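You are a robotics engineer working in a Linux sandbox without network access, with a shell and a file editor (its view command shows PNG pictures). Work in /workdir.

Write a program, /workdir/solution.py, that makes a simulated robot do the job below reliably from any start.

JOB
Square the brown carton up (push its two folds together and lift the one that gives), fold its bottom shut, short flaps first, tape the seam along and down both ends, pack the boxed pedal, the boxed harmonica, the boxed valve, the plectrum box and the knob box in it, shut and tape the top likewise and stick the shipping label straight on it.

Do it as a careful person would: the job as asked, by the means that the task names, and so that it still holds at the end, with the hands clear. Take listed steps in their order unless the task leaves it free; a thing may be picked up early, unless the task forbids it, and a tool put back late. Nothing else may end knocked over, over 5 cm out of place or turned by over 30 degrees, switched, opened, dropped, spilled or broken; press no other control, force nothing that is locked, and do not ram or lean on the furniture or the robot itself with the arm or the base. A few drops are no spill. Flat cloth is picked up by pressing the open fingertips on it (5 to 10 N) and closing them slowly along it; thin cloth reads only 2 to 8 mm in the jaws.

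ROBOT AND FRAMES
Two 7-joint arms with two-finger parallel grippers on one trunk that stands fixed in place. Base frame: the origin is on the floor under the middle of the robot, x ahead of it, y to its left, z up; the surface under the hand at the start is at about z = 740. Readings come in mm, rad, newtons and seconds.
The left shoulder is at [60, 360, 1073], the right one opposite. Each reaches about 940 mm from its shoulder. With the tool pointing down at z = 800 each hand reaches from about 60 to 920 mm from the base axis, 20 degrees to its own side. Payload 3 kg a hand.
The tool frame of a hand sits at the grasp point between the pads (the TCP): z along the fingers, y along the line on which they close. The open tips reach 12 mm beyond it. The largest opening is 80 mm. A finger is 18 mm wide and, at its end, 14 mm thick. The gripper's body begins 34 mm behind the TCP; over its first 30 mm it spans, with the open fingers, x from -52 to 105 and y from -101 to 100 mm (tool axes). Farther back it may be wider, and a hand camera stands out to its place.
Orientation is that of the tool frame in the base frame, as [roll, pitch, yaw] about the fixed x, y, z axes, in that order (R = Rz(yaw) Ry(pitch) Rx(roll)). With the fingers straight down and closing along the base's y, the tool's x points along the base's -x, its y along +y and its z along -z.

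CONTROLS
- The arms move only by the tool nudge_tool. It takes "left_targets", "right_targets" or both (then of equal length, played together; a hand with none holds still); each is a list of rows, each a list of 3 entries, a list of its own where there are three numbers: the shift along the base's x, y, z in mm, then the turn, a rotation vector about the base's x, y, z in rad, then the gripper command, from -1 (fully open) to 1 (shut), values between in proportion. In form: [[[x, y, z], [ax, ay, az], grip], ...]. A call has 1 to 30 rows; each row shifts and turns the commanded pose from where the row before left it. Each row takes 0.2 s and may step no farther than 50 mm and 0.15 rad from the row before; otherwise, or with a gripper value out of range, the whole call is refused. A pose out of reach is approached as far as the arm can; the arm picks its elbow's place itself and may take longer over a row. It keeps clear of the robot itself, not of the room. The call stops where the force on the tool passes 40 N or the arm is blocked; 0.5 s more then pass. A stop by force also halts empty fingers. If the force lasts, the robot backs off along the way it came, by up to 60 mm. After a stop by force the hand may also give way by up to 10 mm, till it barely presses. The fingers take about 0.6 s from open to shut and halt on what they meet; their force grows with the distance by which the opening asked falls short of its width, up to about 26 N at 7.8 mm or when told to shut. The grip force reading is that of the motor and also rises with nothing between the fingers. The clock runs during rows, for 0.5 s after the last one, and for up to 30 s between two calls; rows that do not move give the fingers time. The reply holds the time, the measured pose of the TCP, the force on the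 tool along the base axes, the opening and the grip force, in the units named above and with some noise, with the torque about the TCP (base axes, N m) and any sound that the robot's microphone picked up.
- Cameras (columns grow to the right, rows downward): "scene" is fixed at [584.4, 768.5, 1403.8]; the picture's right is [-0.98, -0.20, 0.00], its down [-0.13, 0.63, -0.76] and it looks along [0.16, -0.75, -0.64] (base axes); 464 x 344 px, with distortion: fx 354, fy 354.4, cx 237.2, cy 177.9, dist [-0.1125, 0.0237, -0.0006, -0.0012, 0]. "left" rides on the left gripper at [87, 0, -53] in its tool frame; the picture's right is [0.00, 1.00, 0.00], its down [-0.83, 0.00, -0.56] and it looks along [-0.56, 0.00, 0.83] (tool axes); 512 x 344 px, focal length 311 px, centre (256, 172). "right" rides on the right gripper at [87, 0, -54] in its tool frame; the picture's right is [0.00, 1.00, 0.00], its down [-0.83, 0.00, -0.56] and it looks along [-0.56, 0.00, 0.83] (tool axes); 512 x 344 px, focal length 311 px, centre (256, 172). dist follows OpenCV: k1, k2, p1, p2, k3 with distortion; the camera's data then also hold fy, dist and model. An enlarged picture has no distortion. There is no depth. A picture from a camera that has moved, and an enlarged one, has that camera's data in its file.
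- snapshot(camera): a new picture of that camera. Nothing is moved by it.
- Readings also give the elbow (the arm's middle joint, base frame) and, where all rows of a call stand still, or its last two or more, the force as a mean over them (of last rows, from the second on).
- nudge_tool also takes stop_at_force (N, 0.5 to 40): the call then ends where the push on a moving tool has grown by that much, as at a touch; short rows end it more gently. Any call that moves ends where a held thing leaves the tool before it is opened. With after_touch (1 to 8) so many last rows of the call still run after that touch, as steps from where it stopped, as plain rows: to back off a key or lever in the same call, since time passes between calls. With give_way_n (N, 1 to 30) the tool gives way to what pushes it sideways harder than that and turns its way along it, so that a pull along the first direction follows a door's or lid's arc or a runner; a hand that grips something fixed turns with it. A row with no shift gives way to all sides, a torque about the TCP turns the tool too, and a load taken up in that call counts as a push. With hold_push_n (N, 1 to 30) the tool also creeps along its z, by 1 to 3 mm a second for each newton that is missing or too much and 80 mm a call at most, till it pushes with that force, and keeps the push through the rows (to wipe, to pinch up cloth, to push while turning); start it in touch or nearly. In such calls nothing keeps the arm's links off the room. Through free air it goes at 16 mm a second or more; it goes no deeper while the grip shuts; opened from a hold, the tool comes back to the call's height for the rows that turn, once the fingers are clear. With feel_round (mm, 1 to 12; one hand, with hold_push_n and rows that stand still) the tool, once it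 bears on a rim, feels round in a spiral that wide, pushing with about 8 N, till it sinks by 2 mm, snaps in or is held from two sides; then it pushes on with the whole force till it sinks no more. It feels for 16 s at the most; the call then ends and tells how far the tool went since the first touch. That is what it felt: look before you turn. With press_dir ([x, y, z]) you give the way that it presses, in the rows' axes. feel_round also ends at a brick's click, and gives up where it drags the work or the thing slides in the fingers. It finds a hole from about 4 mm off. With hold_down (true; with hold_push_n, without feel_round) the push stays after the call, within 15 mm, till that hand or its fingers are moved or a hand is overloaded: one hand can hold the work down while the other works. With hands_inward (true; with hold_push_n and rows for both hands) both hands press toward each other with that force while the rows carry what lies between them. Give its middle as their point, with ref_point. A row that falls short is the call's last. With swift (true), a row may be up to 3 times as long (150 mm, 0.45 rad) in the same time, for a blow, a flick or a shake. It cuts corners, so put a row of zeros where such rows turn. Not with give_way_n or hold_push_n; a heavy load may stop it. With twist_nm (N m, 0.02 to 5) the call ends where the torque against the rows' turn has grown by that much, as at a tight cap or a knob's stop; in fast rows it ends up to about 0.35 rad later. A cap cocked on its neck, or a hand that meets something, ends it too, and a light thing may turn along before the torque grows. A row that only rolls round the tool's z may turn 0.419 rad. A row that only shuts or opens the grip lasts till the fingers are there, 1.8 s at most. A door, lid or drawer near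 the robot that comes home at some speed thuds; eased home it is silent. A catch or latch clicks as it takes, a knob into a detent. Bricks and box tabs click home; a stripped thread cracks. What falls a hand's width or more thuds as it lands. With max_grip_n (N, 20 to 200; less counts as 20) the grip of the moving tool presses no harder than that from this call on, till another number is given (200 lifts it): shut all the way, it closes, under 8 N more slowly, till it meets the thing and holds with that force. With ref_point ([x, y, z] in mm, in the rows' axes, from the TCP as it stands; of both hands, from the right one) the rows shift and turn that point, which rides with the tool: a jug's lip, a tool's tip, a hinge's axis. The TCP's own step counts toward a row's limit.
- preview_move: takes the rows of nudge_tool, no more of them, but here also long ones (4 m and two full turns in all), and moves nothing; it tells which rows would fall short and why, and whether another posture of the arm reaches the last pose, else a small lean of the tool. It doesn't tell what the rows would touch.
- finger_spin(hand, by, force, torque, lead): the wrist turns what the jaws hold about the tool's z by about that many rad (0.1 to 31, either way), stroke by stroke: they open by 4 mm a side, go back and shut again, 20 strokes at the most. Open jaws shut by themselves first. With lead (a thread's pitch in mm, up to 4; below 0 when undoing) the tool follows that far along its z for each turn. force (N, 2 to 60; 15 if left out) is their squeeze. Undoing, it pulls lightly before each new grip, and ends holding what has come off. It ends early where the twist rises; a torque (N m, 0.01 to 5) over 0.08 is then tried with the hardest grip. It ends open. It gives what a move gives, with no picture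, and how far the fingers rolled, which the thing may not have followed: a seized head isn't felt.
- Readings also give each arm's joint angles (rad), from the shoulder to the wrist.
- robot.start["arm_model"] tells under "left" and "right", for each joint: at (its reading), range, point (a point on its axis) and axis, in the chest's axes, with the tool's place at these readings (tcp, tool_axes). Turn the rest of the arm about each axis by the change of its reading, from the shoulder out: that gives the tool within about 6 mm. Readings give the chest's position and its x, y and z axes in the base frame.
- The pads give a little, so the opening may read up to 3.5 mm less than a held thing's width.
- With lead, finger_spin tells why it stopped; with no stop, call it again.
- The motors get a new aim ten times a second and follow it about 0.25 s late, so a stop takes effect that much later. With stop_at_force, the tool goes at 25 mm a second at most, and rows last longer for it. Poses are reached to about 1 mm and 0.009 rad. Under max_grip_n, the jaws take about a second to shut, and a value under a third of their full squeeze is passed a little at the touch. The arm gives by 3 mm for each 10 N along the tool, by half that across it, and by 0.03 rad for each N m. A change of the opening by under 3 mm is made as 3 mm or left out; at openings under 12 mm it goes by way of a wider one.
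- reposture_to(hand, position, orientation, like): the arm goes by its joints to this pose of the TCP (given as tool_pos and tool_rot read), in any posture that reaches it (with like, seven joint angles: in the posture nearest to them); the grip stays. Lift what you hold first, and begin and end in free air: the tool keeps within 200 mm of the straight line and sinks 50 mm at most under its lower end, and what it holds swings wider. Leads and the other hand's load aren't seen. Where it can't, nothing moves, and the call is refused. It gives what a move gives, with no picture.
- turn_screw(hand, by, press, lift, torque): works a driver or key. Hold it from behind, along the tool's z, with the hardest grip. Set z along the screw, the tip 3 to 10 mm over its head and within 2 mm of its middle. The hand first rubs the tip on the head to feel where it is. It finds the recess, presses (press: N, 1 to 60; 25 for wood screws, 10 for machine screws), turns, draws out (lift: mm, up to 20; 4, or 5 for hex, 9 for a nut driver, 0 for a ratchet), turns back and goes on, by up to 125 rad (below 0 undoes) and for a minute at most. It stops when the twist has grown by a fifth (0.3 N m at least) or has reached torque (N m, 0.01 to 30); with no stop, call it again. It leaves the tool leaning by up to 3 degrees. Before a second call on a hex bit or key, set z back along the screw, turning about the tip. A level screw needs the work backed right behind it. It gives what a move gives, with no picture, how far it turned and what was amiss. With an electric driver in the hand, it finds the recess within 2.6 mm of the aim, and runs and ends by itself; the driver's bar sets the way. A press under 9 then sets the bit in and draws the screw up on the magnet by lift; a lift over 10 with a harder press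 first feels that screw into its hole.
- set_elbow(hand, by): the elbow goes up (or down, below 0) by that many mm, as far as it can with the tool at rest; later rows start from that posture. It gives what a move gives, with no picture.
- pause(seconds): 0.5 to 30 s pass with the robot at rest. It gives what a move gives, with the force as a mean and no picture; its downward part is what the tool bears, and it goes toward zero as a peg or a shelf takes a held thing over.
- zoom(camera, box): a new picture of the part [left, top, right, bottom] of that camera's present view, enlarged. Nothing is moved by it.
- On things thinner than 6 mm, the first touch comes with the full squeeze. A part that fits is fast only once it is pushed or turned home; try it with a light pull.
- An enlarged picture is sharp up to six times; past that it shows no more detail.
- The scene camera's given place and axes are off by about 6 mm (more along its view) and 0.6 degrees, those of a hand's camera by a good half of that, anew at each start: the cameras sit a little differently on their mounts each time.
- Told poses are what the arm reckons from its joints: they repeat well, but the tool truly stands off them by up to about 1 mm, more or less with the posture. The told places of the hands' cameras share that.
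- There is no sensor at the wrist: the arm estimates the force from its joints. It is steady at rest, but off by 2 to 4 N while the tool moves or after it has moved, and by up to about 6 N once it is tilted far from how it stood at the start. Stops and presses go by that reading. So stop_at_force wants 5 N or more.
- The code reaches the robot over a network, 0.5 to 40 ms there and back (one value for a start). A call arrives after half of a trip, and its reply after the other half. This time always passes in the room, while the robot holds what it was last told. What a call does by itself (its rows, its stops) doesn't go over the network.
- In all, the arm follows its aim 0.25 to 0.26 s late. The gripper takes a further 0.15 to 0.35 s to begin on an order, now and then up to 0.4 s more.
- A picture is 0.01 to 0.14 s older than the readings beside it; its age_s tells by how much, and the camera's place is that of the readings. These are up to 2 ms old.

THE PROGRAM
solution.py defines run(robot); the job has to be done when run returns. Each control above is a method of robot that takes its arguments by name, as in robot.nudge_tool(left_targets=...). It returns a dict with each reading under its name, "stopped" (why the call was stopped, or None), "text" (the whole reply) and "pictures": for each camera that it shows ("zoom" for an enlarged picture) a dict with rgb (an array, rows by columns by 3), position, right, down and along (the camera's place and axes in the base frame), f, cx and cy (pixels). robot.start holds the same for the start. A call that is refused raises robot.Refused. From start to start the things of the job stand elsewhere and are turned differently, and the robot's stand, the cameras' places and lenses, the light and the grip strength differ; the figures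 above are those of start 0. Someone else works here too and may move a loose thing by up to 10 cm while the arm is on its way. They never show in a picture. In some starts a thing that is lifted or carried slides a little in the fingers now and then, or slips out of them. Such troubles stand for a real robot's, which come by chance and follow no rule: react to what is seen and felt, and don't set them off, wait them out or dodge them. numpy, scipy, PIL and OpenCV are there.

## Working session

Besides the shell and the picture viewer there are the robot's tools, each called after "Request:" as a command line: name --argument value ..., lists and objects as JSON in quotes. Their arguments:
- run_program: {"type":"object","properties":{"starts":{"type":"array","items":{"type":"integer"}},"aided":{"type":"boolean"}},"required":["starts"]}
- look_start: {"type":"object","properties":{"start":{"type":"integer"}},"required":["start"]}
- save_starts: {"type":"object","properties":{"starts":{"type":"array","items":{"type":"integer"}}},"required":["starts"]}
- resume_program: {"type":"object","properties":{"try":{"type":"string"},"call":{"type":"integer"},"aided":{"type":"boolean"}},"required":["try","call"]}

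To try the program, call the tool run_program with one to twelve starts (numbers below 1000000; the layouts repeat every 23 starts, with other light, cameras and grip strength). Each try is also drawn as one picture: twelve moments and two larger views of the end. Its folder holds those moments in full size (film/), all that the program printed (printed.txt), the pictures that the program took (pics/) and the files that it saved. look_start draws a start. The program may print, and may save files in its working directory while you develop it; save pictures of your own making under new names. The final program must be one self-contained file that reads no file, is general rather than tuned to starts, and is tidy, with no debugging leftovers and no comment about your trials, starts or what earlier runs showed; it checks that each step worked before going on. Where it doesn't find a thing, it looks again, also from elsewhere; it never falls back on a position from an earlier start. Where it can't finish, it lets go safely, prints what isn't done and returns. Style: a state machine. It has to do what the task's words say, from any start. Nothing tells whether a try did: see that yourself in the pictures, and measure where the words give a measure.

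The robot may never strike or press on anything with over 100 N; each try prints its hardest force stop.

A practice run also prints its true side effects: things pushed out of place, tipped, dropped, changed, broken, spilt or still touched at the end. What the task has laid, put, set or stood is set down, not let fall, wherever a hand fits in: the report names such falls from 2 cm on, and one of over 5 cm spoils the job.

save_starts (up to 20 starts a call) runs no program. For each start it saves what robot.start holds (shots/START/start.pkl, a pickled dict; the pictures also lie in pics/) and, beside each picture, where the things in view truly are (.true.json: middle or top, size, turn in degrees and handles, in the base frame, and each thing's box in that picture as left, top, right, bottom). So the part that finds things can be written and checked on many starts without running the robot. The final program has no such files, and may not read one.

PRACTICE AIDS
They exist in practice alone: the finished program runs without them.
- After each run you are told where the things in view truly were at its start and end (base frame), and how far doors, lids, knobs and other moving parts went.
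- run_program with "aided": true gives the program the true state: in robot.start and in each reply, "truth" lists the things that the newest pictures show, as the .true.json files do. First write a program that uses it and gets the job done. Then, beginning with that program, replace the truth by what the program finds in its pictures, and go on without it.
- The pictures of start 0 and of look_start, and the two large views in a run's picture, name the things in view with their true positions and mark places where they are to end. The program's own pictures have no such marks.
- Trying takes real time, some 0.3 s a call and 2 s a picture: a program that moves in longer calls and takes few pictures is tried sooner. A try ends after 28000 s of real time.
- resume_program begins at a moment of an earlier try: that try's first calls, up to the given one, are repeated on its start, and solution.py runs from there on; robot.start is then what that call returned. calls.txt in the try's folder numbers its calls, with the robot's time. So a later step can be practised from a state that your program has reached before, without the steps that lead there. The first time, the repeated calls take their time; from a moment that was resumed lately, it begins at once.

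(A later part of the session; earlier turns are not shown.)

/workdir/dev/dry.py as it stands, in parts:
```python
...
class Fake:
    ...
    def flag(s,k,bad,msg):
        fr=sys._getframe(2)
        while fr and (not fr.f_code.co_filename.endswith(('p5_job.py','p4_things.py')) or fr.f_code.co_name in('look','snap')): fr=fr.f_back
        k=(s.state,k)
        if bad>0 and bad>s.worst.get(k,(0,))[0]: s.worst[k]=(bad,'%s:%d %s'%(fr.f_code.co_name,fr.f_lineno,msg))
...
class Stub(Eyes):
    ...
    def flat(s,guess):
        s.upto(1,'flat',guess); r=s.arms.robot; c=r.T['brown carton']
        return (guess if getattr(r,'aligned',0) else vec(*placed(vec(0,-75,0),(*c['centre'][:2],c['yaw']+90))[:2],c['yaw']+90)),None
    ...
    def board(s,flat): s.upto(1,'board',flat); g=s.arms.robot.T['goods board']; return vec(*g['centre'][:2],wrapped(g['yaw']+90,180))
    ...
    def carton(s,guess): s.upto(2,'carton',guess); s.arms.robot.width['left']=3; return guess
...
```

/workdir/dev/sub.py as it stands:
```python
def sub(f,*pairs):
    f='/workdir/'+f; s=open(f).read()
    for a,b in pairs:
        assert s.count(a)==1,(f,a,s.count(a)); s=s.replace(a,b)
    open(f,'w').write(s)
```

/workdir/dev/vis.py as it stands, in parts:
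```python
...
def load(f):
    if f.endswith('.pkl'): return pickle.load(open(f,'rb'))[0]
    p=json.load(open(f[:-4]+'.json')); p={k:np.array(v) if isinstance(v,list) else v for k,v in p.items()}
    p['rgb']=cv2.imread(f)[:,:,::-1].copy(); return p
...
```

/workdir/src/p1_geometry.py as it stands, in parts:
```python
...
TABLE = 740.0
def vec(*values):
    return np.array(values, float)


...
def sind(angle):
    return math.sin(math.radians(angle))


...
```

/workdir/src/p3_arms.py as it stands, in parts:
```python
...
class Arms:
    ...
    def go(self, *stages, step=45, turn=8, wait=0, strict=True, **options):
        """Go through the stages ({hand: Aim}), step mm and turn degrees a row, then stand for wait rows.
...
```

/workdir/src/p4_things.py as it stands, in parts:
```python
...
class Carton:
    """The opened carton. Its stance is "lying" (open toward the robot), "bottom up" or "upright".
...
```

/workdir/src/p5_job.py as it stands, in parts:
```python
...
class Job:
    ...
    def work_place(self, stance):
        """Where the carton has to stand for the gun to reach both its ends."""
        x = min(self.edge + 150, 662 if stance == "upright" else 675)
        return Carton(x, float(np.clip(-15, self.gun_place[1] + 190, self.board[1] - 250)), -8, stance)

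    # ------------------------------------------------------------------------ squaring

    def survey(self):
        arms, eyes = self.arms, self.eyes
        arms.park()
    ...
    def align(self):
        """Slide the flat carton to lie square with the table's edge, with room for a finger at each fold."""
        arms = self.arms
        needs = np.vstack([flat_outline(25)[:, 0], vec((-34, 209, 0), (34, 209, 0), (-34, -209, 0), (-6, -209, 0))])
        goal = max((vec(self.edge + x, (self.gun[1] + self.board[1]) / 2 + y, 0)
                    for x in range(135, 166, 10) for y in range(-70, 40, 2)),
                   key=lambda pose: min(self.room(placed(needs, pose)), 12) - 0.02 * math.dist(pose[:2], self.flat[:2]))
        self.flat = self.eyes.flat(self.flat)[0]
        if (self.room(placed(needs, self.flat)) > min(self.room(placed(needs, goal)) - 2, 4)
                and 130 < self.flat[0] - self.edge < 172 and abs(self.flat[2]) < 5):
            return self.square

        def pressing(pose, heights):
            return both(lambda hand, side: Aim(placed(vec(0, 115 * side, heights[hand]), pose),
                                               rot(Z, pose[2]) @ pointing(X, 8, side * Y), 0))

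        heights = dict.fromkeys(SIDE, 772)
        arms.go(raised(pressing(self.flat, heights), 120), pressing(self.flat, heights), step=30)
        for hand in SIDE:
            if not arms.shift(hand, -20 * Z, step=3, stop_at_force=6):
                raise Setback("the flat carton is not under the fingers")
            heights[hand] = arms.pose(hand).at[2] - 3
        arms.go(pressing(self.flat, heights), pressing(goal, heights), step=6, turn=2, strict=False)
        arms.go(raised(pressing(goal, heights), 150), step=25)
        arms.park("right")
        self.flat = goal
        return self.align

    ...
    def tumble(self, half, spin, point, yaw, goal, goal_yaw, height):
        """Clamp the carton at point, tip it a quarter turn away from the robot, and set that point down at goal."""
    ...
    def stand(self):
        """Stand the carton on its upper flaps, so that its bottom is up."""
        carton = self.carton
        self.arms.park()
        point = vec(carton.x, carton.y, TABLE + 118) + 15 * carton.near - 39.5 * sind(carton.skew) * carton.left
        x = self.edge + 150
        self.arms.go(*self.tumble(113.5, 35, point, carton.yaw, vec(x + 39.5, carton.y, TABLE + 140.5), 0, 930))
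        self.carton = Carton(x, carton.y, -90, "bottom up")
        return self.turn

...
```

```bash
cd /workdir && cat dev/b.py dev/tail2.py dev/dry.py dev/kin.py
```

```text
"""b.py final | [cheat] [stop=a,b] [resume=runs/x:call] [goto=state] [limit=n]"""
import sys, glob, py_compile
A=dict((a.split('=')+[1])[:2] for a in sys.argv[1:]); parts=[open(f).read().rstrip('\n')+'\n' for f in sorted(glob.glob('/workdir/src/p*.py'))]
s='\n\n'.join(parts); off=s[:s.index(parts[-1])].count('\n')
if 'final' not in A:
    res,base=None,0
    if 'resume' in A:
        r,base=A['resume'].split(':'); base=int(base); res=[l for l in open(f'/workdir/{r}/states.txt') if l.startswith('(%d,'%base)][-1].strip()
    s+='\nCHEAT=%r; STOP=%r; RESUME=%r; BASE=%d; GOTO=%r; LIMIT=%d; OFFSET=%d\n'%('cheat' in A,A.get('stop','').split(','),res,base,A.get('goto'),int(A.get('limit',1200)),off)+open('/workdir/dev/tail2.py').read()
open('/workdir/solution.py','w').write(s); py_compile.compile('/workdir/solution.py',doraise=True)


# ---- development only
import sys, time
np.set_printoptions(precision=4, suppress=True, linewidth=100000)
array = np.array
class Spy:
    def __init__(s, robot):
        s.r = robot; s.start = robot.start; s.Refused = robot.Refused; s.n = 0; s.truth = {}; s.known = {}; s.pics = []; s.t = 0; s.trace = open('trace.txt', 'w')
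    def __getattr__(s, name):
        def call(**kw):
            rep = getattr(s.r, name)(**kw); s.n += 1; s.t = rep.get('time_s', s.t)
            if name == 'snapshot':
                s.pics.append((s.n, kw['camera']))
                for t in rep.get('truth') or []: s.truth[t['name']] = s.known[t['name']] = t
            fr = sys._getframe(1)
            while fr and not isinstance(fr.f_locals.get('self'), Job): fr = fr.f_back
            hands = [h for h in SIDE if h + '_targets' in kw] or list(SIDE)
            extra = [l for l in rep['text'].split('\n') if l.split(':')[0] not in rep and l.strip()]
            if 'left_tool_pos' in rep and name != 'snapshot':
                print(s.n + BASE, '%.0fs' % s.t, fr and '%s:%d' % (fr.f_code.co_name, fr.f_lineno - OFFSET), name[:3], *['%s%s F%s o%.1f q%s' % (h[0], np.round(rep[h + '_tool_pos']).astype(int), np.round(rep[h + '_force']).astype(int), rep[h + '_opening'], np.round(rep[h + '_joint angles'], 1)) for h in hands], (rep['stopped'] or '')[:100], *[l[:200] for l in extra], file=s.trace, flush=True)
            return rep
        return call
def fmt(v): return ','.join('%.0f' % x if abs(x) >= 10 else '%.1f' % x for x in np.ravel(v))
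def true_of(spy, name, args, got):
    T = spy.truth; c = T.get('brown carton')
    if name in ('flat', 'calibrate') and c: return vec(*placed(vec(0, -75, 0), (*c['centre'][:2], c['yaw'] + 90))[:2], c['yaw'] + 90)
    if name == 'gun' and 'red tape gun' in T: g = T['red tape gun']; return vec(*placed(vec(35, 11, 0), (*g['centre'][:2], g['yaw']))[:2], g['yaw'])
    if name in ('label', 'stuck_label') and 'shipping label' in T: g = T['shipping label']; return vec(*g['centre'][:2], wrapped(g['yaw'] + 90, 180))
    if name == 'board' and 'goods board' in T: g = T['goods board']; return vec(*g['centre'][:2], wrapped(g['yaw'] + 90, 180))
    if name == 'goods' and args[0].name in T: g = T[args[0].name]; return Block(vec(*g['centre']), rot(Z, g['yaw']) @ rot(X, g['tilt'] if g['tilt'] < 30 else 0), args[0].size)
    if name == 'carton' and c:
        k = args[0]; p = vec(*c['centre'])
        if k.stance == 'lying':
            w = [T[n]['now'] for n in ('brown carton left wall',) if n in T] + [180 - T[n]['now'] for n in ('brown carton back wall',) if n in T]
            k = replace(k, yaw=wrapped(c['yaw'] + 90, 180), skew=90 - w[0] if w else k.skew); p = p - 76.75 * sind(k.skew) * k.left
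            return replace(k, x=p[0], y=p[1])
        k = replace(k, yaw=k.yaw + wrapped(c['yaw'] - k.yaw, 180)); p = p + k.left * 76.7 * np.sign((k.point(0, 0, 0) - p) @ k.left); k = replace(k, x=p[0], y=p[1]); fl = list(k.flaps)
        for n, t in T.items():
            if 'flap' in n and abs(t['pivot'][2] - k.rim) < 20:
                d = vec(*t['pivot']) - k.point(0, 0, 0); a = vec(*t['axis'])
                fl[(0 if d @ k.near > 0 else 1) if abs(a @ k.left) > .7 else (2 if d @ k.left > 0 else 3)] = t['now']
        return replace(k, flaps=tuple(fl))
def numbers(v):
    if isinstance(v, tuple) and len(v) == 2: v = v[0]
    if isinstance(v, Carton): return vec(v.x, v.y, v.yaw, *(v.flaps if v.stance != 'lying' else ()), v.skew)
    if isinstance(v, Block): return vec(*v.centre, wrapped(math.degrees(math.atan2(v.axes[1, 0], v.axes[0, 0])), 180), math.degrees(math.acos(min(1, v.axes[2, 2]))))
    return np.ravel(np.array(v, float))
def watch(name):
    inner = getattr(Eyes, name)
    def outer(self, *args):
        spy = self.arms.robot; spy.truth = {}; spy.pics = []; t0 = time.process_time(); before = {k: v.copy() for k, v in self.mount.items()}; got = trouble = None
        try: got = inner(self, *args)
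        except Setback as e: trouble = e
        truth = true_of(spy, name, args, got); bad = got is None; text = 'FAIL' if bad else fmt(numbers(got))
        if truth is not None:
            if got is not None:
                err = numbers(got) - numbers(truth)
                if name == 'goods': err[3] = wrapped(err[3], 180)
                bad = np.abs(err).max() > 6; text += ' err ' + fmt(err) if np.abs(err).max() > 2.5 else ''
            else: text += ' true ' + fmt(numbers(truth))
        if name not in ('lies_at', 'gun_lies_at') or not got: print('     see', name, args[0].name if 'goods' in name else '', text, 'BAD' * int(bad), '#%d' % (spy.pics[0][0] + BASE) if spy.pics and bad else '')
        if name != 'table_edge': print(repr(dict(name=name, args=args, pics=spy.pics, mount=before, brown=self.brown, truth=truth, cpu=time.process_time() - t0)).replace('\n', ''), file=VLOG, flush=True)
        if CHEAT and truth is not None and name in ('carton', 'goods', 'stuck_label') and bad: return truth
        if CHEAT and name == 'tape_cover': return 1, 1, 1
        if CHEAT and name.endswith('lies_at'): return True
        if trouble: raise trouble
        return got
    setattr(Eyes, name, outer)
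for _n in ('flat', 'calibrate', 'table_edge', 'board', 'gun', 'label', 'carton', 'goods', 'tape_cover', 'stuck_label', 'lies_at', 'gun_lies_at'): watch(_n)
STATES = 'survey align square overbend stand turn turn_upright spread_long spread_short fold_short fold_long tidy_gun take_gun tape return_gun check_tape pick stow put_back take_label stick_label press_label'.split()
class Stop(Exception): pass
def log_state(name):
    inner = getattr(Job, name)
    @functools.wraps(inner)
    def outer(self):
        spy = self.arms.robot
        if name in STOP or spy.n > LIMIT: raise Stop
        print('[%d] %.0fs %s' % (spy.n + BASE, spy.t, name))
        d = {k: v for k, v in vars(self).items() if k not in ('arms', 'eyes')}
        print(repr((spy.n + BASE, name, d, self.eyes.mount, self.eyes.brown, self.arms.aim)).replace('\n', ''), file=SLOG, flush=True)
        return inner(self)
    setattr(Job, name, outer)
for _n in STATES:
    if hasattr(Job, _n): log_state(_n)
def run(robot):
    global VLOG, SLOG
    VLOG, SLOG = open('vision.txt', 'w'), open('states.txt', 'w')
    job = Job(Spy(robot))
    if RESUME:
        _, name, d, job.eyes.mount, job.eyes.brown, job.arms.aim = eval(RESUME); vars(job).update(d); first = [getattr(job, GOTO or name)]; survey = job.survey
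        job.survey = lambda: first.pop() if first else survey(); job.survey.__name__ = 'survey'
    try: job.run()
    except Stop: print('stopped for development')
"""dry run of src/ on layouts: python3 dev/dry.py 0 3 12"""
import os, sys, pickle, glob, builtins
sys.path.insert(0,'/workdir/dev'); import kin
for f in sorted(glob.glob('/workdir/src/p*.py')): exec(compile(open(f).read(),f,'exec'))
L=pickle.load(open('/workdir/dev/layouts.pkl','rb'))
class Fake:
    class Refused(Exception): pass
    def __init__(s, st, T, edge):
        s.start=st; s.q={h:np.array(st[h+'_joint angles']) for h in SIDE}; s.n=s.t=s.pics=0; s.T=T; s.edge=edge; s.state=''; s.worst={}
        s.cmd={h:kin.fk(h,s.q[h])[:2] for h in SIDE}; s.open={h:80 for h in SIDE}; s.width={h:0 for h in SIDE}; s.gone=set()
    def rep(s, stopped=None):
        s.n+=1; r=dict(time_s=s.t,stopped=stopped,text='heard: snap'); d=abs(s.cmd['left'][0][1]-s.cmd['right'][0][1])/2
        for h in SIDE:
            p,R=s.cmd[h]; f=max(0,(135 if s.state=='stand' else 100)-d)*SIDE[h]*(s.state in('stand','turn_upright'))
            r.update({h+'_tool_pos':p.tolist(),h+'_tool_rot':Rotation.from_matrix(R).as_euler('xyz').tolist(),h+'_force':[0,f,0],h+'_opening':max(s.open[h],s.width[h]) if s.open[h]<1 else s.open[h],h+'_joint angles':s.q[h].round(2).tolist()})
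        return r
    def flag(s,k,bad,msg):
        fr=sys._getframe(2)
        while fr and (not fr.f_code.co_filename.endswith(('p5_job.py','p4_things.py')) or fr.f_code.co_name in('look','snap')): fr=fr.f_back
        k=(s.state,k)
        if bad>0 and bad>s.worst.get(k,(0,))[0]: s.worst[k]=(bad,'%s:%d %s'%(fr.f_code.co_name,fr.f_lineno,msg))
    def boxes(s):
        B=[('table',vec(s.edge+400,0,700),0,(800,3000,80)),('poster',vec(s.edge+475,0,900),0,(100,600,320))]
        for n,t in s.T.items():
            if n in s.gone: continue
            if 'box' in n or n in('goods board','label feeder'): B.append((n,vec(*t['centre']),t['yaw'],t['size']))
        if 'gun' not in s.gone:
            g=s.gun; B+=[('roll',placed(vec(0,0,767),g),g[2]+a,(108,40,54)) for a in(0,45,90,135)]+[('handle',placed(vec(-120,-27,769),g),g[2],(135,22,32)),('nose',placed(vec(70,-45,767),g),g[2],(100,55,54))]
        return B
    def nudge_tool(s,left_targets=None,right_targets=None,**kw):
        B=s.boxes()
        for i in range(len(left_targets or right_targets)):
            for h,rows in(('left',left_targets),('right',right_targets)):
                if not rows: continue
                d,rv,g=rows[i]; assert np.linalg.norm(d)<=50 and np.linalg.norm(rv)<=.15,(s.state,d,rv)
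                p,R=s.cmd[h]; s.cmd[h]=(p+d,Rotation.from_rotvec(rv).as_matrix()@R); s.open[h]=40*(1-g)
                s.q[h],e,a=kin.ik(h,*s.cmd[h],s.q[h]); pt=kin.fk(h,s.q[h])[3]; sw=np.linalg.norm(pt[4]-pt[0])
                lo,hi=np.array(kin._M[h]['range']).T; m=np.minimum(s.q[h]-lo,hi-s.q[h])
                s.flag(h,max(e-1,a-1,(sw-705)/5,(.05-m.min())*20),'%s %s err %.0f/%.0f SW %.0f j%d %.2f'%(h[0],s.cmd[h][0].round(),e,a,sw,m.argmin()+1,m.min()))
            c={h:kin.cloud(h,s.q[h],s.open[h]) for h in SIDE}
            if math.dist(s.cmd['left'][0],s.cmd['right'][0])<450:
                g=kin.gap(c['left'],c['right']); w=kin.which(c['left'],c['right']) if g<42 else ''; s.flag('gap',(9 if set(w.split('/'))<={'body','finger'} else 42)-g,'hands %.0f %s'%(g,w))
            if 'gun' in s.gone:
                c['gun']=kin.gun_cloud(*s.cmd['right']); g=kin.gap(c['left'],c['gun']); s.flag('gungap',15-g,'left-gun %.0f'%g)
            for h,(P,r) in c.items():
                if P[:,2].min()>900 and P[:,0].max()<s.edge+370: continue
                if h!='gun': k=np.r_[np.arange(len(kin._BODY)),np.arange(len(P)-21,len(P))]; P,r=P[k],r[k]
                for n,cen,yaw,size in B:
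                    if h=='gun' and n=='table': continue
                    d=np.abs((P-cen)@rot(Z,yaw))-vec(*size)/2; d=(np.linalg.norm(np.maximum(d,0),axis=1)+np.minimum(d.max(1),0)-r); s.flag(h+n,3-d.min(),'%s-%s %.0f'%(h,n,d.min()))
        s.t+=.5+.2*len(left_targets or right_targets)
        if s.state in os.environ.get('Q','').split(): print(s.state,*['%s %s %s'%(h[0],s.cmd[h][0].round(),s.q[h].round(1)) for h,rows in(('left',left_targets),('right',right_targets)) if rows])
        if s.state==os.environ.get('END'): sys.exit()
        return s.rep('as was asked' if 'stop_at_force' in kw and s.state in('align','overbend') else None)
    def reposture_to(s,hand,position,orientation,like=None):
        s.cmd[hand]=(np.array(position),Rotation.from_euler('xyz',orientation).as_matrix()); s.q[hand],e,a=kin.ik(hand,*s.cmd[hand],like,it=100); s.rp=getattr(s,'rp',0)+1; return s.rep()
    def pause(s,seconds): s.t+=seconds; return s.rep()
class Done(Exception): pass
class Stub(Eyes):
    def snap(s,hand): s.arms.robot.pics+=1
    def look(s,*a):
        Eyes.look(s,*a); s.left-=1
        if s.left==0: raise Done
    def upto(s,n,name,*a):
        s.left=n
        try: getattr(Eyes,name)(s,*a)
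        except Done: pass
        s.left=-1
    def flat(s,guess):
        s.upto(1,'flat',guess); r=s.arms.robot; c=r.T['brown carton']
        return (guess if getattr(r,'aligned',0) else vec(*placed(vec(0,-75,0),(*c['centre'][:2],c['yaw']+90))[:2],c['yaw']+90)),None
    def calibrate(s,hand,flat): s.upto(3,'calibrate',hand,flat); return flat
    def table_edge(s,*a): return s.arms.robot.edge
    def board(s,flat): s.upto(1,'board',flat); g=s.arms.robot.T['goods board']; return vec(*g['centre'][:2],wrapped(g['yaw']+90,180))
    def gun(s,guess): s.upto(1,'gun',guess); return s.arms.robot.gun
    def label(s,guess,d): s.upto(1,'label',guess,d); g=s.arms.robot.T['shipping label']; return vec(*g['centre'][:2],g['yaw']+90)
    def gun_lies_at(s,pose): s.arms.robot.width['right']=21.8; return True
    def lies_at(s,item,block): s.arms.robot.width['left']=goods_grip(block)[1]; return True
    def carton(s,guess): s.upto(2,'carton',guess); s.arms.robot.width['left']=3; return guess
    def stuck_label(s,c): s.upto(1,'stuck_label',c); return vec(*c.point(0,36,0)[:2],c.yaw)
    def tape_cover(s,c): s.upto(2,'tape_cover',c); return 1,1,1
    def goods(s,item,places):
        r=s.arms.robot; g=r.T[item.name]; b=r.put[item.name] if item.name in r.gone else Block(vec(*g['centre']),rot(Z,g['yaw']),item.size)
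        s.upto(1,'goods',item,places); Eyes.look(s,'left',b.centre,230 if b.centre[2]<775 else 260,18,90,-90); return b
class J(Job):
    def feel(s,aim_at,values,normal,force):
        v={4.5:-115,7:8.8,5.5:120}[force]; s.arms.move('right',aim_at(values[0]),aim_at(v)); s.arms.robot.n+=6; return v
    def grasp_gun(s,grip): Job.grasp_gun(s,grip); s.arms.robot.gone.add('gun')
    def release_gun(s,grip): Job.release_gun(s,grip); r=s.arms.robot; r.gone.discard('gun'); r.gun=s.gun
    def stow(s):
        item,block,grip=s.held; r=s.arms.robot; r.gone.add(item.name); w=grip.opening-14; (n,l),bed,_=s.resting_place(item,w,block.size[0]+block.size[1]-w)
        r.put[item.name]=Block(s.carton.point(n,l,bed+item.size[2]/2-s.carton.rim),rot(Z,s.carton.yaw+90*(w==item.size[1])),item.size); r.log.append('%d,%d'%(n,l)); return Job.stow(s)
for a in sys.argv[1:]:
    i=int(a); T=dict(L[i]); st=pickle.load(open(f'/workdir/shots/{i}/start.pkl','rb')); lab=T['shipping label']
    T.setdefault('red tape gun',dict(centre=[700,lab['centre'][1]+165],yaw=0)); v=T['boxed valve']; p=T['boxed pedal']; d=unit(vec(*v['centre'][:2])-p['centre'][:2])
    T.setdefault('goods board',dict(centre=[*(vec(*p['centre'][:2])+110*d),744],yaw=v['yaw'],size=[170,310,9]))
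    T['label feeder']=dict(centre=placed(vec(26,0,777.5),(*lab['centre'][:2],lab['yaw']+90)),yaw=lab['yaw'],size=[120,118,75])
    edge=560 if max(T['brown carton']['centre'][0],T['red tape gun']['centre'][0])>738 else 510
    r=Fake(st,T,edge); g=T['red tape gun']; r.gun=vec(*placed(vec(35,11,0),(*g['centre'][:2],g['yaw']))[:2],g['yaw']); r.put={}; r.log=[]
    j=J(r); j.eyes=Stub(j.arms); state=j.survey; k=0
    while state and k<70:
        r.state=state.__name__; k+=1; r.log+=[r.state] if r.state in('align',) else []; g0=r.gun; state=state()
        if r.state=='align': r.aligned=1
        if r.gun is not g0 and r.state=='tidy_gun': r.log.append('shift%s'%(r.gun-g0).round())
    print('==',i,'edge',edge,'calls',r.n,'pics',r.pics,'t %.0f'%r.t,'rep',getattr(r,'rp',0),'flat',j.flat.round(),*r.log,j.to_do or '')
    for (s_,k_),(b,m) in r.worst.items(): print('   ',s_,m)
import pickle, numpy as np
from scipy.spatial.transform import Rotation as Rot
_M = pickle.load(open('/workdir/shots/0/start.pkl', 'rb'))['arm_model']
CH = np.array([0, 0, 1073.])
def _rod(a, t):
    K = np.array([[0, -a[2], a[1]], [a[2], 0, -a[0]], [-a[1], a[0], 0]]); return np.eye(3) + np.sin(t) * K + (1 - np.cos(t)) * K @ K
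def fk(h, q):
    m = _M[h]; R = np.eye(3); t = np.zeros(3); ax = []; pt = []
    for i in range(7):
        a = np.array(m['axis'][i]); a /= np.linalg.norm(a); p = np.array(m['point'][i])
        ax.append(R @ a); pt.append(R @ p + t + CH)
        r = _rod(a, q[i] - m['at'][i]); t = R @ (p - r @ p) + t; R = R @ r
    return R @ m['tcp'] + t + CH, R @ np.array(m['tool_axes']).T, np.array(ax), np.array(pt)
def q0(h): return np.array(_M[h]['at'])
def ik(h, p, R, q=None, it=40):
    q = q0(h) if q is None else np.array(q, float); lo, hi = np.array(_M[h]['range']).T
    for _ in range(it):
        p1, R1, ax, pt = fk(h, q)
        e = np.r_[(p - p1) / 300, Rot.from_matrix(R @ R1.T).as_rotvec()]
        if np.linalg.norm(e) < 1e-3: break
        J = np.vstack([np.cross(ax, p1 - pt).T / 300, ax.T]); w = np.ones(7)
        for _ in range(3):
            Jw = J * w; dq = w * (Jw.T @ np.linalg.solve(Jw @ Jw.T + 1e-3 * np.eye(6), e))
            bad = ((q + dq < lo) & (q <= lo + 1e-6)) | ((q + dq > hi) & (q >= hi - 1e-6))
            if not bad.any(): break
            w[bad] = 0
        q = np.clip(q + dq * min(1, .3 / (np.abs(dq).max() + 1e-9)), lo, hi); q[3] = max(q[3], .5)
    p1, R1, ax, pt = fk(h, q)
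    return q, np.linalg.norm(p - p1), np.degrees(np.linalg.norm(Rot.from_matrix(R @ R1.T).as_rotvec()))
def path(h, poses, q=None, say=True):
    q = q0(h) if q is None else q; ok = True
    for n, (p, R) in enumerate(poses):
        p0, R0 = fk(h, q)[:2]; rv = Rot.from_matrix(R @ R0.T).as_rotvec(); k = int(max(1, np.linalg.norm(p - p0) / 60, np.linalg.norm(rv) / .2)); worst = 0
        for i in range(1, k + 1):
            q, e, a = ik(h, p0 + (p - p0) * i / k, Rot.from_rotvec(rv * i / k).as_matrix() @ R0, q); worst = max(worst, e, a)
        pt = fk(h, q)[3]; ok &= worst < 1.5
        if say: print(h[0], n, np.round(p), 'err %.0f/%.0f worst %.0f' % (e, a, worst), 'SW %.0f' % np.linalg.norm(pt[4] - pt[0]), 'q', ' '.join('%.1f' % v for v in q), 'W', pt[4].round())
    return q, ok
def _grid(x, y, z, d=20):
    return np.array(np.meshgrid(*[np.linspace(a, b, max(2, int((b - a) / d) + 1)) for a, b in (x, y, z)])).reshape(3, -1).T
_BODY = np.vstack([_grid((-20, 20), (-101, 101), (-75, -34)), _grid((-30, 30), (-95, 95), (-100, -70)), _grid((-52, -29), (-17, 17), (-86, -48)), _grid((30, 105), (-20, 20), (-86, -52))])
def cloud(h, q, opening=80):
    """points with radii of hand, wrist, forearm"""
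    p, R, ax, pt = fk(h, q); o = opening / 2
    fing = np.vstack([_grid((-9, 9), (s * o, s * (o + 14))[::s], (-34, 12), 12) for s in (1, -1)])
    P = [np.vstack([_BODY, fing]) @ R.T + p]; r = [np.zeros(len(P[0]))]
    z = R[:, 2]; F = p - 207 * z; W = pt[4]
    for a, b, rad, n in ((p - 140 * z, p - 240 * z, 46, 5), (F, W, 50, 3), (W - ax[5] * 50, W + ax[5] * 50, 52, 3), (W, pt[3], 60, 10)):
        P.append(np.linspace(a, b, n)); r.append(np.full(n, rad))
    return np.vstack(P), np.concatenate(r)
def gap(a, b):
    return (np.linalg.norm(a[0][:, None] - b[0][None], axis=2) - a[1][:, None] - b[1][None]).min()

def gun_cloud(p, R):
    d = np.radians(17.4); h = np.array([np.cos(d), 0, -np.sin(d)]); w = np.array([np.sin(d), 0, np.cos(d)]); n = np.array([0, 1., 0])
    g = np.vstack([_grid((-12, 165), (-12, 113), (-30, 30), 30), _grid((165, 295), (22, 45), (-16, 16), 30)])
    P = np.array([-175.5, -33.3, 55.7]) + g @ np.array([h, n, w])
    return P @ R.T + p, np.zeros(len(P))

def which(a, b):
    D = np.linalg.norm(a[0][:, None] - b[0][None], axis=2) - a[1][:, None] - b[1][None]; i, j = np.unravel_index(D.argmin(), D.shape)
    def nm(i, n):
        k = n - i
        return 'forearm' if k <= 10 else 'housing' if k <= 13 else 'link6' if k <= 16 else 'wrist' if k <= 21 else 'body' if i < len(_BODY) else 'finger'
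    return nm(i, len(a[1])) + '/' + nm(j, len(b[1]))
```

```bash
cd /workdir && ls runs | tail -8; cat runs/059_start0/printed.txt | head -60; grep -n "tumble\|stand" runs/059_start0/trace.txt | cut -c1-330 | head -30
```

```text
058_start12
058_start3
058_start9
059_start0
060_start0
060_start12
060_start19
060_start4
[0] 0s survey
     see flat  744,-27,1.8 err 1.8,4.0,-0.2  
     see calibrate  744,-30,1.9  
     see table_edge  561  
     see board  767,296,-0.2  
     see calibrate  743,-31,2.1  
     see gun  806,-280,-0.0  
     see label  775,-451,-0.0  
[33] 60s align
     see flat  744,-30,1.8  
[42] 83s align
     see flat  727,-30,0.5  
[45] 88s square
     see carton  729,-25,-0.1,64 err 2.5,2.6,-0.1,-1.3  
[60] 131s overbend
     see carton  730,60,2.6,1.2 err 1.7,5.4,-0.4,3.4  
[77] 184s stand
stand: stopped in row 5 (left hand): the arm was blocked (hand on something outside); the commanded pose is now the measured one
[92] 221s stand
stand: stopped in row 4 (left hand): the arm was blocked (hand on something outside); the commanded pose is now the measured one
[105] 255s stand
stand: stopped in row 8 (left hand): the arm was blocked (hand on something outside); the commanded pose is now the measured one
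[117] 286s stand
stand: stopped in row 8 (left hand): the arm was blocked (hand on something outside); the commanded pose is now the measured one
Not done: fold the bottom, tape the bottom, turn the carton upright, pack the boxed pedal, pack the boxed harmonica, pack the boxed valve, pack the knob box, pack the plectrum box, fold the top, tape the top, stick the label on
62:78 187s stand:285 nud l[ 499  419 1081] F[ 2  0 -1] o79.6 q[ 0.4 -0.4 -0.5  2.4 -0.2  1.1  0. ] 
63:79 189s stand:285 rep l[ 500  420 1080] F[ 2 -2  0] o79.6 q[-0.  -0.3 -0.1  2.4 -0.   1.1 -0.1] r[ 501 -419 1080] F[ 0  0 -1] o80.0 q[ 0.3 -0.3 -0.4  2.4 -0.1  1.1 -0. ] 
64:80 192s tumble:267 nud l[ 707  232 1018] F[1 1 1] o39.6 q[-0.1  0.5 -0.   1.8  1.5  1.4  0.2] r[ 724 -113 1018] F[-3 -2 -2] o40.0 q[ 0.2  0.6 -0.2  1.7  1.6  1.4  0.3] 
65:81 194s tumble:268 nud l[707 208 858] F[1 3 1] o39.6 q[-0.1  0.8  0.   1.7  1.5  1.4 -0. ] r[723 -89 858] F[-3 -1 -3] o40.0 q[ 0.2  0.9 -0.1  1.6  1.7  1.4  0.1] 
66:82 196s tumble:270 nud l[710 187 858] F[-1 12  2] o39.6 q[-0.1  0.8  0.1  1.7  1.6  1.3 -0. ] r[723 -68 858] F[ -3 -12  -1] o40.0 q[ 0.3  0.9 -0.1  1.6  1.7  1.3  0.1] 
67:83 199s tumble:275 nud l[733 189 928] F[ 0 11 -1] o39.6 q[-0.1  0.7  0.1  1.7  1.5  1.3  0.1] r[735 -66 929] F[-3 -9 -4] o40.0 q[ 0.3  0.8 -0.1  1.6  1.7  1.3  0.2] 
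68:84 205s tumble:277 nud l[734 189 929] F[2 9 0] o39.6 q[-0.1  0.9  0.   1.4  1.3  1.7  1.8] r[735 -66 929] F[ -3 -10  -2] o40.0 q[ 0.2  0.9 -0.1  1.3  1.5  1.6  1.8] 
69:85 207s tumble:278 nud l[753 188 887] F[ 1 12  4] o39.6 q[-0.1  1.1  0.   1.2  1.3  1.7  1.8] r[753 -67 880] F[ -3 -10  -1] o39.8 q[ 0.2  1.1 -0.1  1.2  1.5  1.6  1.8] 
70:86 208s tumble:279 nud l[751 190 889] F[1 0 0] o39.6 q[-0.   1.1 -0.   1.2  1.3  1.7  1.8] r[752 -76 880] F[-3  0 -2] o40.0 q[ 0.2  1.1 -0.1  1.2  1.5  1.6  1.8] stopped in row 5 (left hand): the arm was blocked (hand on something outside); the commanded pose is
77:93 224s tumble:267 nud l[ 707  232 1018] F[0 3 0] o39.6 q[-0.1  0.5 -0.   1.9  1.5  1.4  0.2] r[ 722 -113 1017] F[-5 -1 -3] o40.0 q[0.  0.6 0.1 1.7 1.5 1.3 0.3] 
78:94 226s tumble:268 nud l[708 208 858] F[-1  2  0] o39.6 q[-0.1  0.8  0.   1.8  1.6  1.3 -0. ] r[722 -90 858] F[-3  0 -2] o40.0 q[0.  0.9 0.1 1.6 1.5 1.2 0.1] 
79:95 229s tumble:270 nud l[710 186 857] F[ 0 10  0] o39.6 q[-0.1  0.8  0.   1.8  1.6  1.3 -0. ] r[722 -68 857] F[-3 -9 -2] o40.0 q[0.1 0.9 0.2 1.6 1.6 1.2 0.1] 
80:96 232s tumble:275 nud l[733 188 930] F[ 1 10  0] o39.6 q[-0.1  0.7  0.   1.7  1.5  1.3  0.1] r[734 -67 928] F[-4 -8 -4] o40.0 q[0.1 0.8 0.1 1.6 1.6 1.2 0.1] 
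81:97 237s tumble:277 nud l[733 188 930] F[ 1 10  0] o39.6 q[-0.1  0.9 -0.   1.4  1.3  1.7  1.8] r[734 -67 929] F[-2 -8 -2] o40.0 q[0.  0.9 0.1 1.4 1.4 1.5 1.8] 
82:98 240s tumble:278 nud l[752 187 885] F[ 0 10  0] o39.6 q[-0.1  1.1  0.   1.2  1.3  1.7  1.8] r[751 -68 879] F[-3 -8 -2] o40.0 q[0.1 1.1 0.1 1.2 1.4 1.5 1.8] 
83:99 241s tumble:279 nud l[750 189 886] F[2 2 1] o39.6 q[-0.1  1.1  0.   1.2  1.3  1.7  1.8] r[751 -74 879] F[-2  0 -4] o40.0 q[0.  1.1 0.1 1.2 1.4 1.5 1.8] stopped in row 4 (left hand): the arm was blocked (hand on something outside); the commanded pose is
90:106 258s tumble:267 nud l[ 706  231 1018] F[2 2 0] o39.6 q[-0.1  0.5 -0.   1.9  1.5  1.4  0.2] r[ 723 -114 1017] F[-2 -1 -3] o40.0 q[0.  0.6 0.1 1.7 1.5 1.3 0.3] 
91:107 260s tumble:268 nud l[708 208 858] F[1 3 2] o39.6 q[-0.1  0.8  0.   1.8  1.6  1.4 -0. ] r[722 -90 858] F[-2 -2 -3] o40.0 q[0.  0.9 0.1 1.6 1.6 1.2 0.1] 
92:108 262s tumble:270 nud l[709 187 857] F[-1 10  0] o39.6 q[-0.   0.8  0.   1.8  1.6  1.3 -0. ] r[722 -68 857] F[ -2 -11  -2] o40.0 q[0.1 0.9 0.2 1.6 1.6 1.2 0.1] 
93:109 265s tumble:275 nud l[733 188 929] F[-2  8 -1] o39.6 q[-0.1  0.7  0.   1.7  1.5  1.3  0.1] r[735 -68 929] F[-4 -9 -3] o40.0 q[0.  0.8 0.2 1.6 1.6 1.2 0.1] 
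94:110 270s tumble:277 nud l[733 187 929] F[0 9 2] o39.8 q[-0.   0.9 -0.   1.4  1.3  1.7  1.8] r[735 -65 933] F[-5 -7  5] o38.8 q[0.1 0.9 0.1 1.4 1.4 1.5 1.8] 
95:111 273s tumble:278 nud l[752 189 890] F[-1  4  2] o39.6 q[-0.1  1.1  0.   1.2  1.3  1.7  1.8] r[755 -72 891] F[-3 -4 -1] o40.0 q[0.  1.1 0.1 1.2 1.4 1.5 1.8] stopped in row 8 (left hand): the arm was blocked (hand on something outside); the commanded pose is
102:118 287s stand:285 nud l[ 500  420 1081] F[ 1  0 -1] o79.6 q[-0.1 -0.3 -0.1  2.4 -0.   1.1 -0.1] 
103:119 290s tumble:267 nud l[ 707  229 1019] F[1 2 0] o39.6 q[-0.1  0.5 -0.   1.9  1.5  1.4  0.2] r[ 722 -113 1018] F[-3 -2 -2] o40.0 q[0.  0.6 0.1 1.7 1.5 1.3 0.3] 
104:120 292s tumble:268 nud l[708 207 858] F[-1  2  2] o39.6 q[-0.1  0.8  0.   1.8  1.6  1.3 -0. ] r[722 -90 858] F[-4 -2 -2] o40.0 q[0.  0.9 0.1 1.6 1.6 1.2 0.1] 
105:121 294s tumble:270 nud l[710 187 859] F[-1 16  3] o39.8 q[-0.1  0.8  0.1  1.8  1.6  1.3 -0. ] r[723 -72 857] F[ -2 -16  -4] o40.0 q[0.1 0.9 0.1 1.6 1.6 1.2 0.1] 
106:122 297s tumble:275 nud l[733 187 930] F[-2 10  0] o39.6 q[-0.   0.7  0.   1.7  1.5  1.4  0.1] r[735 -67 929] F[ -4 -12  -4] o40.0 q[0.1 0.8 0.2 1.6 1.6 1.2 0.1] 
107:123 303s tumble:277 nud l[733 186 931] F[1 9 2] o39.6 q[-0.1  0.9  0.   1.4  1.3  1.6  1.8] r[734 -66 928] F[-3 -8 -5] o40.2 q[0.1 0.9 0.1 1.4 1.4 1.5 1.8] 
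108:124 305s tumble:278 nud l[751 187 885] F[0 3 2] o39.6 q[-0.   1.1 -0.   1.2  1.3  1.7  1.8] r[753 -65 888] F[-3 -2 -4] o40.0 q[0.1 1.1 0.1 1.2 1.4 1.5 1.8] stopped in row 8 (left hand): the arm was blocked (hand on something outside); the commanded pose is
```

```bash
cd /workdir && cat dev/e10.py; cat dev/e22.py; grep -n "def tumble" -A25 dev/lib3.py; python3 -c "
import pickle,numpy as np
L=pickle.load(open('dev/layouts.pkl','rb'))
for i in range(23):
    T=L[i]; c=T['brown carton']; g=T.get('red tape gun'); b=T.get('goods board'); l=T['shipping label']
    print(i,'carton',np.round(c['centre'][:2]),round(c['yaw']+90),'gun',g and (np.round(g['centre'][:2]),round(g['yaw'])),'board',b and (np.round(b['centre'][:2]),round(b['yaw'])),'label',np.round(l['centre'][:2]),round(l['yaw']+90))
"
```

```text
def hands(c, T, half, gap, u0, phi=12, op=60):
    out = {}
    for h, s in (('left', 1), ('right', -1)):
        u = V(sind(u0), 0, -cosd(u0)); d = -s * Y * cosd(phi) + u * sind(phi)
        out[h] = (c + T @ (s * Y * (half + 12 * cosd(phi) + 9 * sind(phi) + gap)), T @ frame(d, x=-u), op)
    return out
def run(robot):
    b = Bot(robot); I = np.eye(3)
    o = V(743.5, 70, 740); Q = rot(Z, 7); g = -4.5; H = 113.5
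    c = o + 100 * Z
    b.go(**hands(c + 130 * Z, Q, H, 20, 10, op=55)); b.go(**hands(c, Q, H, 12, 10, op=55), step=25)
    b.go(**hands(c, Q, H, g, 10, op=55), step=4, tail=2)
    b.go(**hands(c + 10 * Z, Q, H, g, 10, op=55), step=5)
    c = V(715, -15, 840)
    b.go(**hands(c + 10 * Z, I, H, g, 10, op=55), step=15); b.go(**hands(c, I, H, g, 10, op=55), step=5)
    b.go(**hands(c, I, H, 12, 10, op=55), step=10); report(b, 'moved')
    c = c + 5 * Z
    b.go(**hands(c, I, H, 12, 45), say=True)
    b.go(**hands(c, I, H, g, 45), step=4, tail=2, say=True)
    c1 = V(725, -15, 740 + 125.5); c2 = V(725, -15, 920)
    b.go(**hands(c2, I, H, g, 45), step=10, say=True); report(b, 'mid')
    for k in range(1, 4):
        b.go(**hands(c2, rot(Y, 30 * k), H, g, 45), step=20, turn=.07, say=True); report(b, 't%d' % k)
    b.go(**hands(c1, rot(Y, 90), H, g, 45), step=8, say=True)
    b.go(**hands(c1, rot(Y, 90), H, 25, 45), step=6, say=True); report(b, 'down')
    b.go(**hands(c1 + 200 * Z, rot(Y, 90), H, 60, 45)); b.go(left=(V(520, 330, 1050), DOWN), right=(V(520, -330, 1050), DOWN)); report(b, 'free')
    parts(b)
def run(robot):
    b = Bot(robot); k = Box(682, -15, 5, 917); k2 = Box(675, -15, 8, 843)
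    b.go(left=(V(600, 250, 1050), DOWN), right=(V(600, -250, 1050), DOWN))
    turn_upright(b, k, k2)
    b.go(left=(V(560, 250, 1050), DOWN), right=(V(560, -250, 1050), DOWN))
    k = true_box(b, k2, 'upright'); parts(b)
    b.go(left=(k.P(60, 0, 170), DOWN, 80)); b.snap('left', 'top')
    splay_long(b, k); k = true_box(b, k, 'splayed')
115:def tumble(b, half, c0, Q0, u0, c1, yaw1, z):
116-    b.go(**clamp(V(c0[0], c0[1], c0[2]), Q0, half, 22, u0), step=25)
117-    b.go(**clamp(c0, Q0, half, -4.5, u0), step=4, tail=2, say=True)
118-    mid = V((c0[0] + c1[0]) / 2, c1[1], z)
119-    b.go(**both([clamp(c0 + 12 * Z, Q0, half, -4.5, u0), clamp(V(c0[0], c0[1], z), Q0, half, -4.5, u0), clamp(mid, np.eye(3), half, -4.5, u0)]), step=10, turn=.04, say=True)
120-    b.go(**both([clamp(mid, rot(Y, a), half, -4.5, u0) for a in range(10, 91, 10)]), turn=.07, say=True)
121-    Q1 = rot(Z, yaw1) @ rot(Y, 90)
122-    b.go(**both([clamp(c1 + 30 * Z, Q1, half, -4.5, u0), clamp(c1, Q1, half, -4.5, u0)]), step=8, turn=.04, say=True)
123-    b.go(**clamp(c1, Q1, half, 22, u0), step=6)
124-    return Q1
125-def turn_upright(b, k, k2):
126-    c0 = k.P(30, 0, -37); Q0 = rot(Z, -k.psi); y = k2.c[1]
127-    b.go(**clamp(c0 + 150 * Z, Q0, 78.5, 40, 45))
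128-    c1 = V(705, y, 740 + 113.5 + 30 - .5)
129-    tumble(b, 78.5, c0, Q0, 45, c1, 0, 952); zoom_on(b, 'end', c1, 70)
130-    c0 = V(705 + 38.5 - 88, y, 740 + 113.5 + 45); c1 = k2.P(-45, 0, 0); c1[2] = 740 + 88 - .5
131-    Q1 = tumble(b, 78.5, c0, np.eye(3), 75, c1, -k2.psi, 935); zoom_on(b, 'up', c1, 70)
132-    b.go(**clamp(c1 + 190 * Z, Q1, 78.5, 40, 75))
133-def inside(k, t, m, z, p, b): return k.P(t, m, z - k.rim), rot(k.M, b) @ rot(k.T, -p) @ frame(-Z, x=k.M)
134-def pick_item(b, name, p, off=0, depth=2):
135-    it = b.truth[name]; L = rot(Z, it['yaw']) @ X; L = L * np.sign(L[1]); W = np.cross(Z, L)
136-    R = rot(W, -p) @ frame(-Z, x=L); c = V(*it['centre'][:2], it['foot_top_z'][1] - depth) + off * L
137-    b.go(left=[(V(c[0], c[1], 1000), R, it['size'][1] + 24), (c + 40 * Z,)]); b.go(left=(c,), step=10); b.grip('left', 0, tail=4)
138-    b.by('left', 30 * Z, step=10); b.go(left=(V(c[0], c[1], 980),), step=30, say=True)
139-    return it['size'][1]
140-def splay_short(b, k, far=-68):
0 carton [740.  44.] 2 gun (array([ 770., -290.]), 0) board (array([765., 295.]), -90) label [ 774. -450.] 0
1 carton [715.  24.] 11 gun (array([ 701., -331.]), 0) board (array([696., 276.]), 84) label [ 743. -506.] 16
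2 carton [693.  17.] -4 gun (array([ 685., -330.]), 3) board (array([706., 243.]), -92) label [ 707. -494.] -14
3 carton [696.  43.] 8 gun (array([ 713., -282.]), -2) board (array([715., 295.]), -90) label [ 688. -439.] -12
4 carton [722. 151.] -7 gun (array([ 715., -184.]), -6) board (array([699., 392.]), -88) label [ 667. -343.] -12
5 carton [732.  76.] 1 gun (array([ 683., -280.]), 0) board (array([726., 295.]), -88) label [ 743. -442.] -19
6 carton [669.  11.] 1 gun (array([ 682., -344.]), 2) board (array([755., 250.]), 89) label [ 779. -499.] -17
7 carton [693.   1.] 17 gun (array([ 691., -341.]), 8) board (array([726., 244.]), -94) label [ 719. -514.] 9
8 carton [745.  68.] 1 gun (array([ 696., -277.]), -10) board (array([720., 287.]), -92) label [ 680. -459.] -15
9 carton [693. 145.] 8 gun (array([ 705., -175.]), -10) board None label [ 760. -341.] 0
10 carton [655.  58.] 7 gun (array([ 681., -283.]), 0) board (array([736., 303.]), 103) label [ 688. -456.] -6
11 carton [740.  96.] 0 gun (array([ 748., -232.]), 0) board (array([748., 346.]), -91) label [ 745. -424.] -2
12 carton [703. -59.] -24 gun (array([ 720., -390.]), 0) board (array([710., 224.]), -90) label [ 724. -541.] -14
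13 carton [734.   6.] -17 gun (array([ 778., -335.]), -1) board None label [ 704. -489.] -28
14 carton [700.  70.] 0 gun (array([ 720., -290.]), 0) board None label [ 724. -450.] 0
15 carton [689.  53.] -12 gun (array([ 690., -287.]), -2) board (array([704., 293.]), -91) label [ 762. -440.] -5
16 carton [664. -42.] -5 gun (array([ 711., -388.]), -8) board (array([756., 200.]), -92) label [ 736. -565.] 8
17 carton [700.  20.] 0 gun (array([ 720., -340.]), 0) board (array([714., 273.]), -89) label [ 724. -500.] 0
18 carton [722.  60.] -6 gun (array([ 727., -288.]), 1) board (array([714., 295.]), -88) label [ 778. -458.] 15
19 carton [728. 106.] -3 gun (array([ 770., -240.]), 0) board (array([728., 345.]), -99) label [ 817. -418.] 22
20 carton [696.  12.] -1 gun None board (array([736., 238.]), -91) label [ 664. -522.] 14
21 carton [691. -43.] 14 gun (array([ 727., -390.]), -6) board (array([732., 183.]), -90) label [ 752. -567.] 13
22 carton [667.  78.] 4 gun None board (array([713., 297.]), -90) label [ 695. -448.] -5
```

```bash
cd /workdir
python3 - <<'E'
exec(open('dev/sub.py').read())
sub('dev/dry.py',
("('poster',vec(s.edge+475,0,900),0,(100,600,320))]","('poster',vec(s.edge+475,0,900),0,(100,600,320)),('Lbench',vec(s.edge+225+300,450+s.sy+300,678),0,(600,600,400)),('Rbench',vec(s.edge+350-400,-562+s.sy-300,672),0,(800,600,400))]"),
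("if P[:,2].min()>900 and P[:,0].max()<s.edge+370: continue","if (P[:,2]-r).min()>900 and P[:,0].max()<s.edge+370: continue"),
("s.flag(h+n,3-d.min(),","s.flag(h+n,(20 if 'bench' in n else 3)-d.min(),"),
("r.put={}; r.log=[]","r.put={}; r.log=[]; r.sy=[0,-1,-1,0,2,0,-1,-1,0,2,0,1,-2,-1,0,0,-2,-1,0,1,-1,-2,0][i]*50"))
sub('src/p5_job.py',
("""        x = min(self.edge + 150, 662 if stance == "upright" else 675)
        return Carton(x, float(np.clip(-15, self.gun_place[1] + 190, self.board[1] - 250)), -8, stance)
""","""        x = min(self.edge + 150, 662 if stance == "upright" else 675)
        return Carton(x, self.lane(15), -8, stance)

    def lane(self, leftmost):
        \"\"\"The y nearest to the robot's middle that keeps the carton off the gun and a level wrist off the left bench.\"\"\"
        return float(np.clip(-15, self.gun_place[1] + 190, (self.gun_place[1] + self.board[1]) / 2 + leftmost))
"""),
("""        point = vec(carton.x, carton.y, TABLE + 118) + 15 * carton.near - 39.5 * sind(carton.skew) * carton.left
        x = self.edge + 150
        self.arms.go(*self.tumble(113.5, 35, point, carton.yaw, vec(x + 39.5, carton.y, TABLE + 140.5), 0, 930))
        self.carton = Carton(x, carton.y, -90, "bottom up")
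""","""        point = vec(carton.x, carton.y, TABLE + 118.5) + 15 * carton.near - 40 * sind(carton.skew) * carton.left
        x, y = self.edge + 145, self.lane(-35)
        self.arms.go(*self.tumble(113.5, 42, point, carton.yaw, vec(x + 40, y, TABLE + 141), 0, 930))
        self.carton = Carton(x, y, -90, "bottom up")
"""),
("for x in range(135, 166, 10) for y in range(-70, 40, 2))","for x in range(135, 156, 10) for y in range(-70, 40, 2))"),
("130 < self.flat[0] - self.edge < 172","130 < self.flat[0] - self.edge < 162"))
E
(python3 dev/dry.py 0 4 12 13 > tmp/d1.txt 2>&1 & python3 dev/dry.py 16 19 21 9 > tmp/d2.txt 2>&1; wait); cat tmp/d1.txt tmp/d2.txt
```

```text
== 0 edge 560 calls 406 pics 83 t 1070 rep 7 flat [715. -30.   0.] align align -1,10 -15,10 14,10 -1,-12 -1,33 
    overbend overbend:247 l [514.  42. 865.] err 0/0 SW 435 j7 0.00
    overbend overbend:250 left-table 2
    fold_short fold_short:405 hands 40 body/forearm
    tape tape:540 hands 18 wrist/body
    take_label take_label:678 right-Rbench 7
    stick_label stick_label:701 hands 4 body/body
== 4 edge 510 calls 419 pics 86 t 1095 rep 8 flat [665.  76.   0.] align align shift[ 0. 24.  0.] -1,10 -15,10 14,10 -1,-12 -1,33 
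    overbend overbend:250 l [547. 111. 738.] err 4/1 SW 421 j5 0.00
    overbend overbend:250 left-table 1
    fold_short fold_short:407 hands 40 wrist/housing
    tape tape:540 hands 18 wrist/body
    tape tape:532 right-poster 2
    stick_label stick_label:701 hands 4 body/body
== 12 edge 510 calls 419 pics 86 t 1094 rep 8 flat [ 665. -128.    0.] align align shift[-20.   0.   0.] -1,10 -15,10 14,10 -1,-12 -1,33 
    overbend overbend:247 l [475. -93. 820.] err 0/0 SW 469 j7 0.00
    overbend overbend:250 left-table 2
    fold_short fold_short:407 hands 35 link6/forearm
    tape tape:540 hands 18 wrist/body
    tape tape:532 right-poster 2
    stick_label stick_label:701 hands 4 body/body
== 13 edge 560 calls 417 pics 86 t 1095 rep 6 flat [715. -68.   0.] align align shift[20. 28.  0.] -1,10 -15,10 14,10 -1,-12 -1,33 
    overbend overbend:247 l [521. -21. 835.] err 0/0 SW 450 j7 0.00
    overbend overbend:250 left-table 2
    fold_short fold_short:407 hands 33 link6/forearm
    tape tape:540 hands 18 wrist/body
    pick pick:609 left-Lbench -8
    stow stow:649 left-Lbench -8
    stick_label stick_label:701 hands 4 body/body
== 16 edge 510 calls 408 pics 83 t 1072 rep 9 flat [ 655. -117.    0.] align align -1,10 -15,10 14,10 -1,-12 -1,33 
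    overbend overbend:247 l [454. -45. 865.] err 0/0 SW 446 j7 0.00
    spread_long spread:349 hands 17 housing/housing
    fold_short fold_short:407 hands 15 link6/forearm
    tape tape:540 hands 18 wrist/body
    pick pick:609 left-poster -16
    stow stow:648 left-poster -16
    fold_short fold_short:405 right-poster 2
    tape tape:532 right-poster 2
    take_label take_label:679 right-Rbench -12
    stick_label stick_label:701 hands 4 body/body
== 19 edge 560 calls 408 pics 83 t 1073 rep 9 flat [715.  32.   0.] align align -1,10 -15,10 14,10 -1,-12 -1,33 
    overbend overbend:247 l [540.  67. 796.] err 0/0 SW 411 j7 0.00
    overbend overbend:250 left-table 2
    fold_short fold_short:405 hands 40 body/forearm
    tape tape:540 hands 18 wrist/body
    take_label take_label:678 right-Rbench -20
    stick_label stick_label:701 hands 4 body/body
== 21 edge 510 calls 408 pics 83 t 1073 rep 9 flat [ 665. -124.    0.] align align -1,10 -15,10 14,10 -1,-12 -1,33 
    overbend overbend:247 l [464. -51. 865.] err 0/0 SW 458 j7 0.00
    overbend overbend:250 left-table 2
    spread_long spread:349 hands 20 housing/housing
    fold_short fold_short:407 hands 21 wrist/forearm
    tape tape:540 hands 18 wrist/body
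    pick pick:609 left-poster 1
    stow stow:648 left-poster 1
    stow stow:649 l [654. -74. 875.] err 0/0 SW 705 j2 0.65
    fold_short fold_short:406 right-poster 1
    tape tape:532 right-poster 2
    take_label take_label:678 right-Rbench -12
    stick_label stick_label:701 hands 4 body/body
== 9 edge 510 calls 409 pics 83 t 1074 rep 10 flat [665.  80.   0.] align align -1,10 -15,10 14,10 -1,-12 -1,33 
    overbend overbend:250 l [547. 114. 738.] err 4/2 SW 419 j5 0.00
    overbend overbend:250 left-table 1
    tape tape:540 hands 18 wrist/body
    turn_upright tumble:283 right-roll -5
    pick pick:605 left-poster 2
    fold_short fold_short:407 hands 41 link6/forearm
    tape tape:532 right-poster 2
    take_label take_label:678 right-Rbench 16
    stick_label stick_label:701 hands 4 body/body
```

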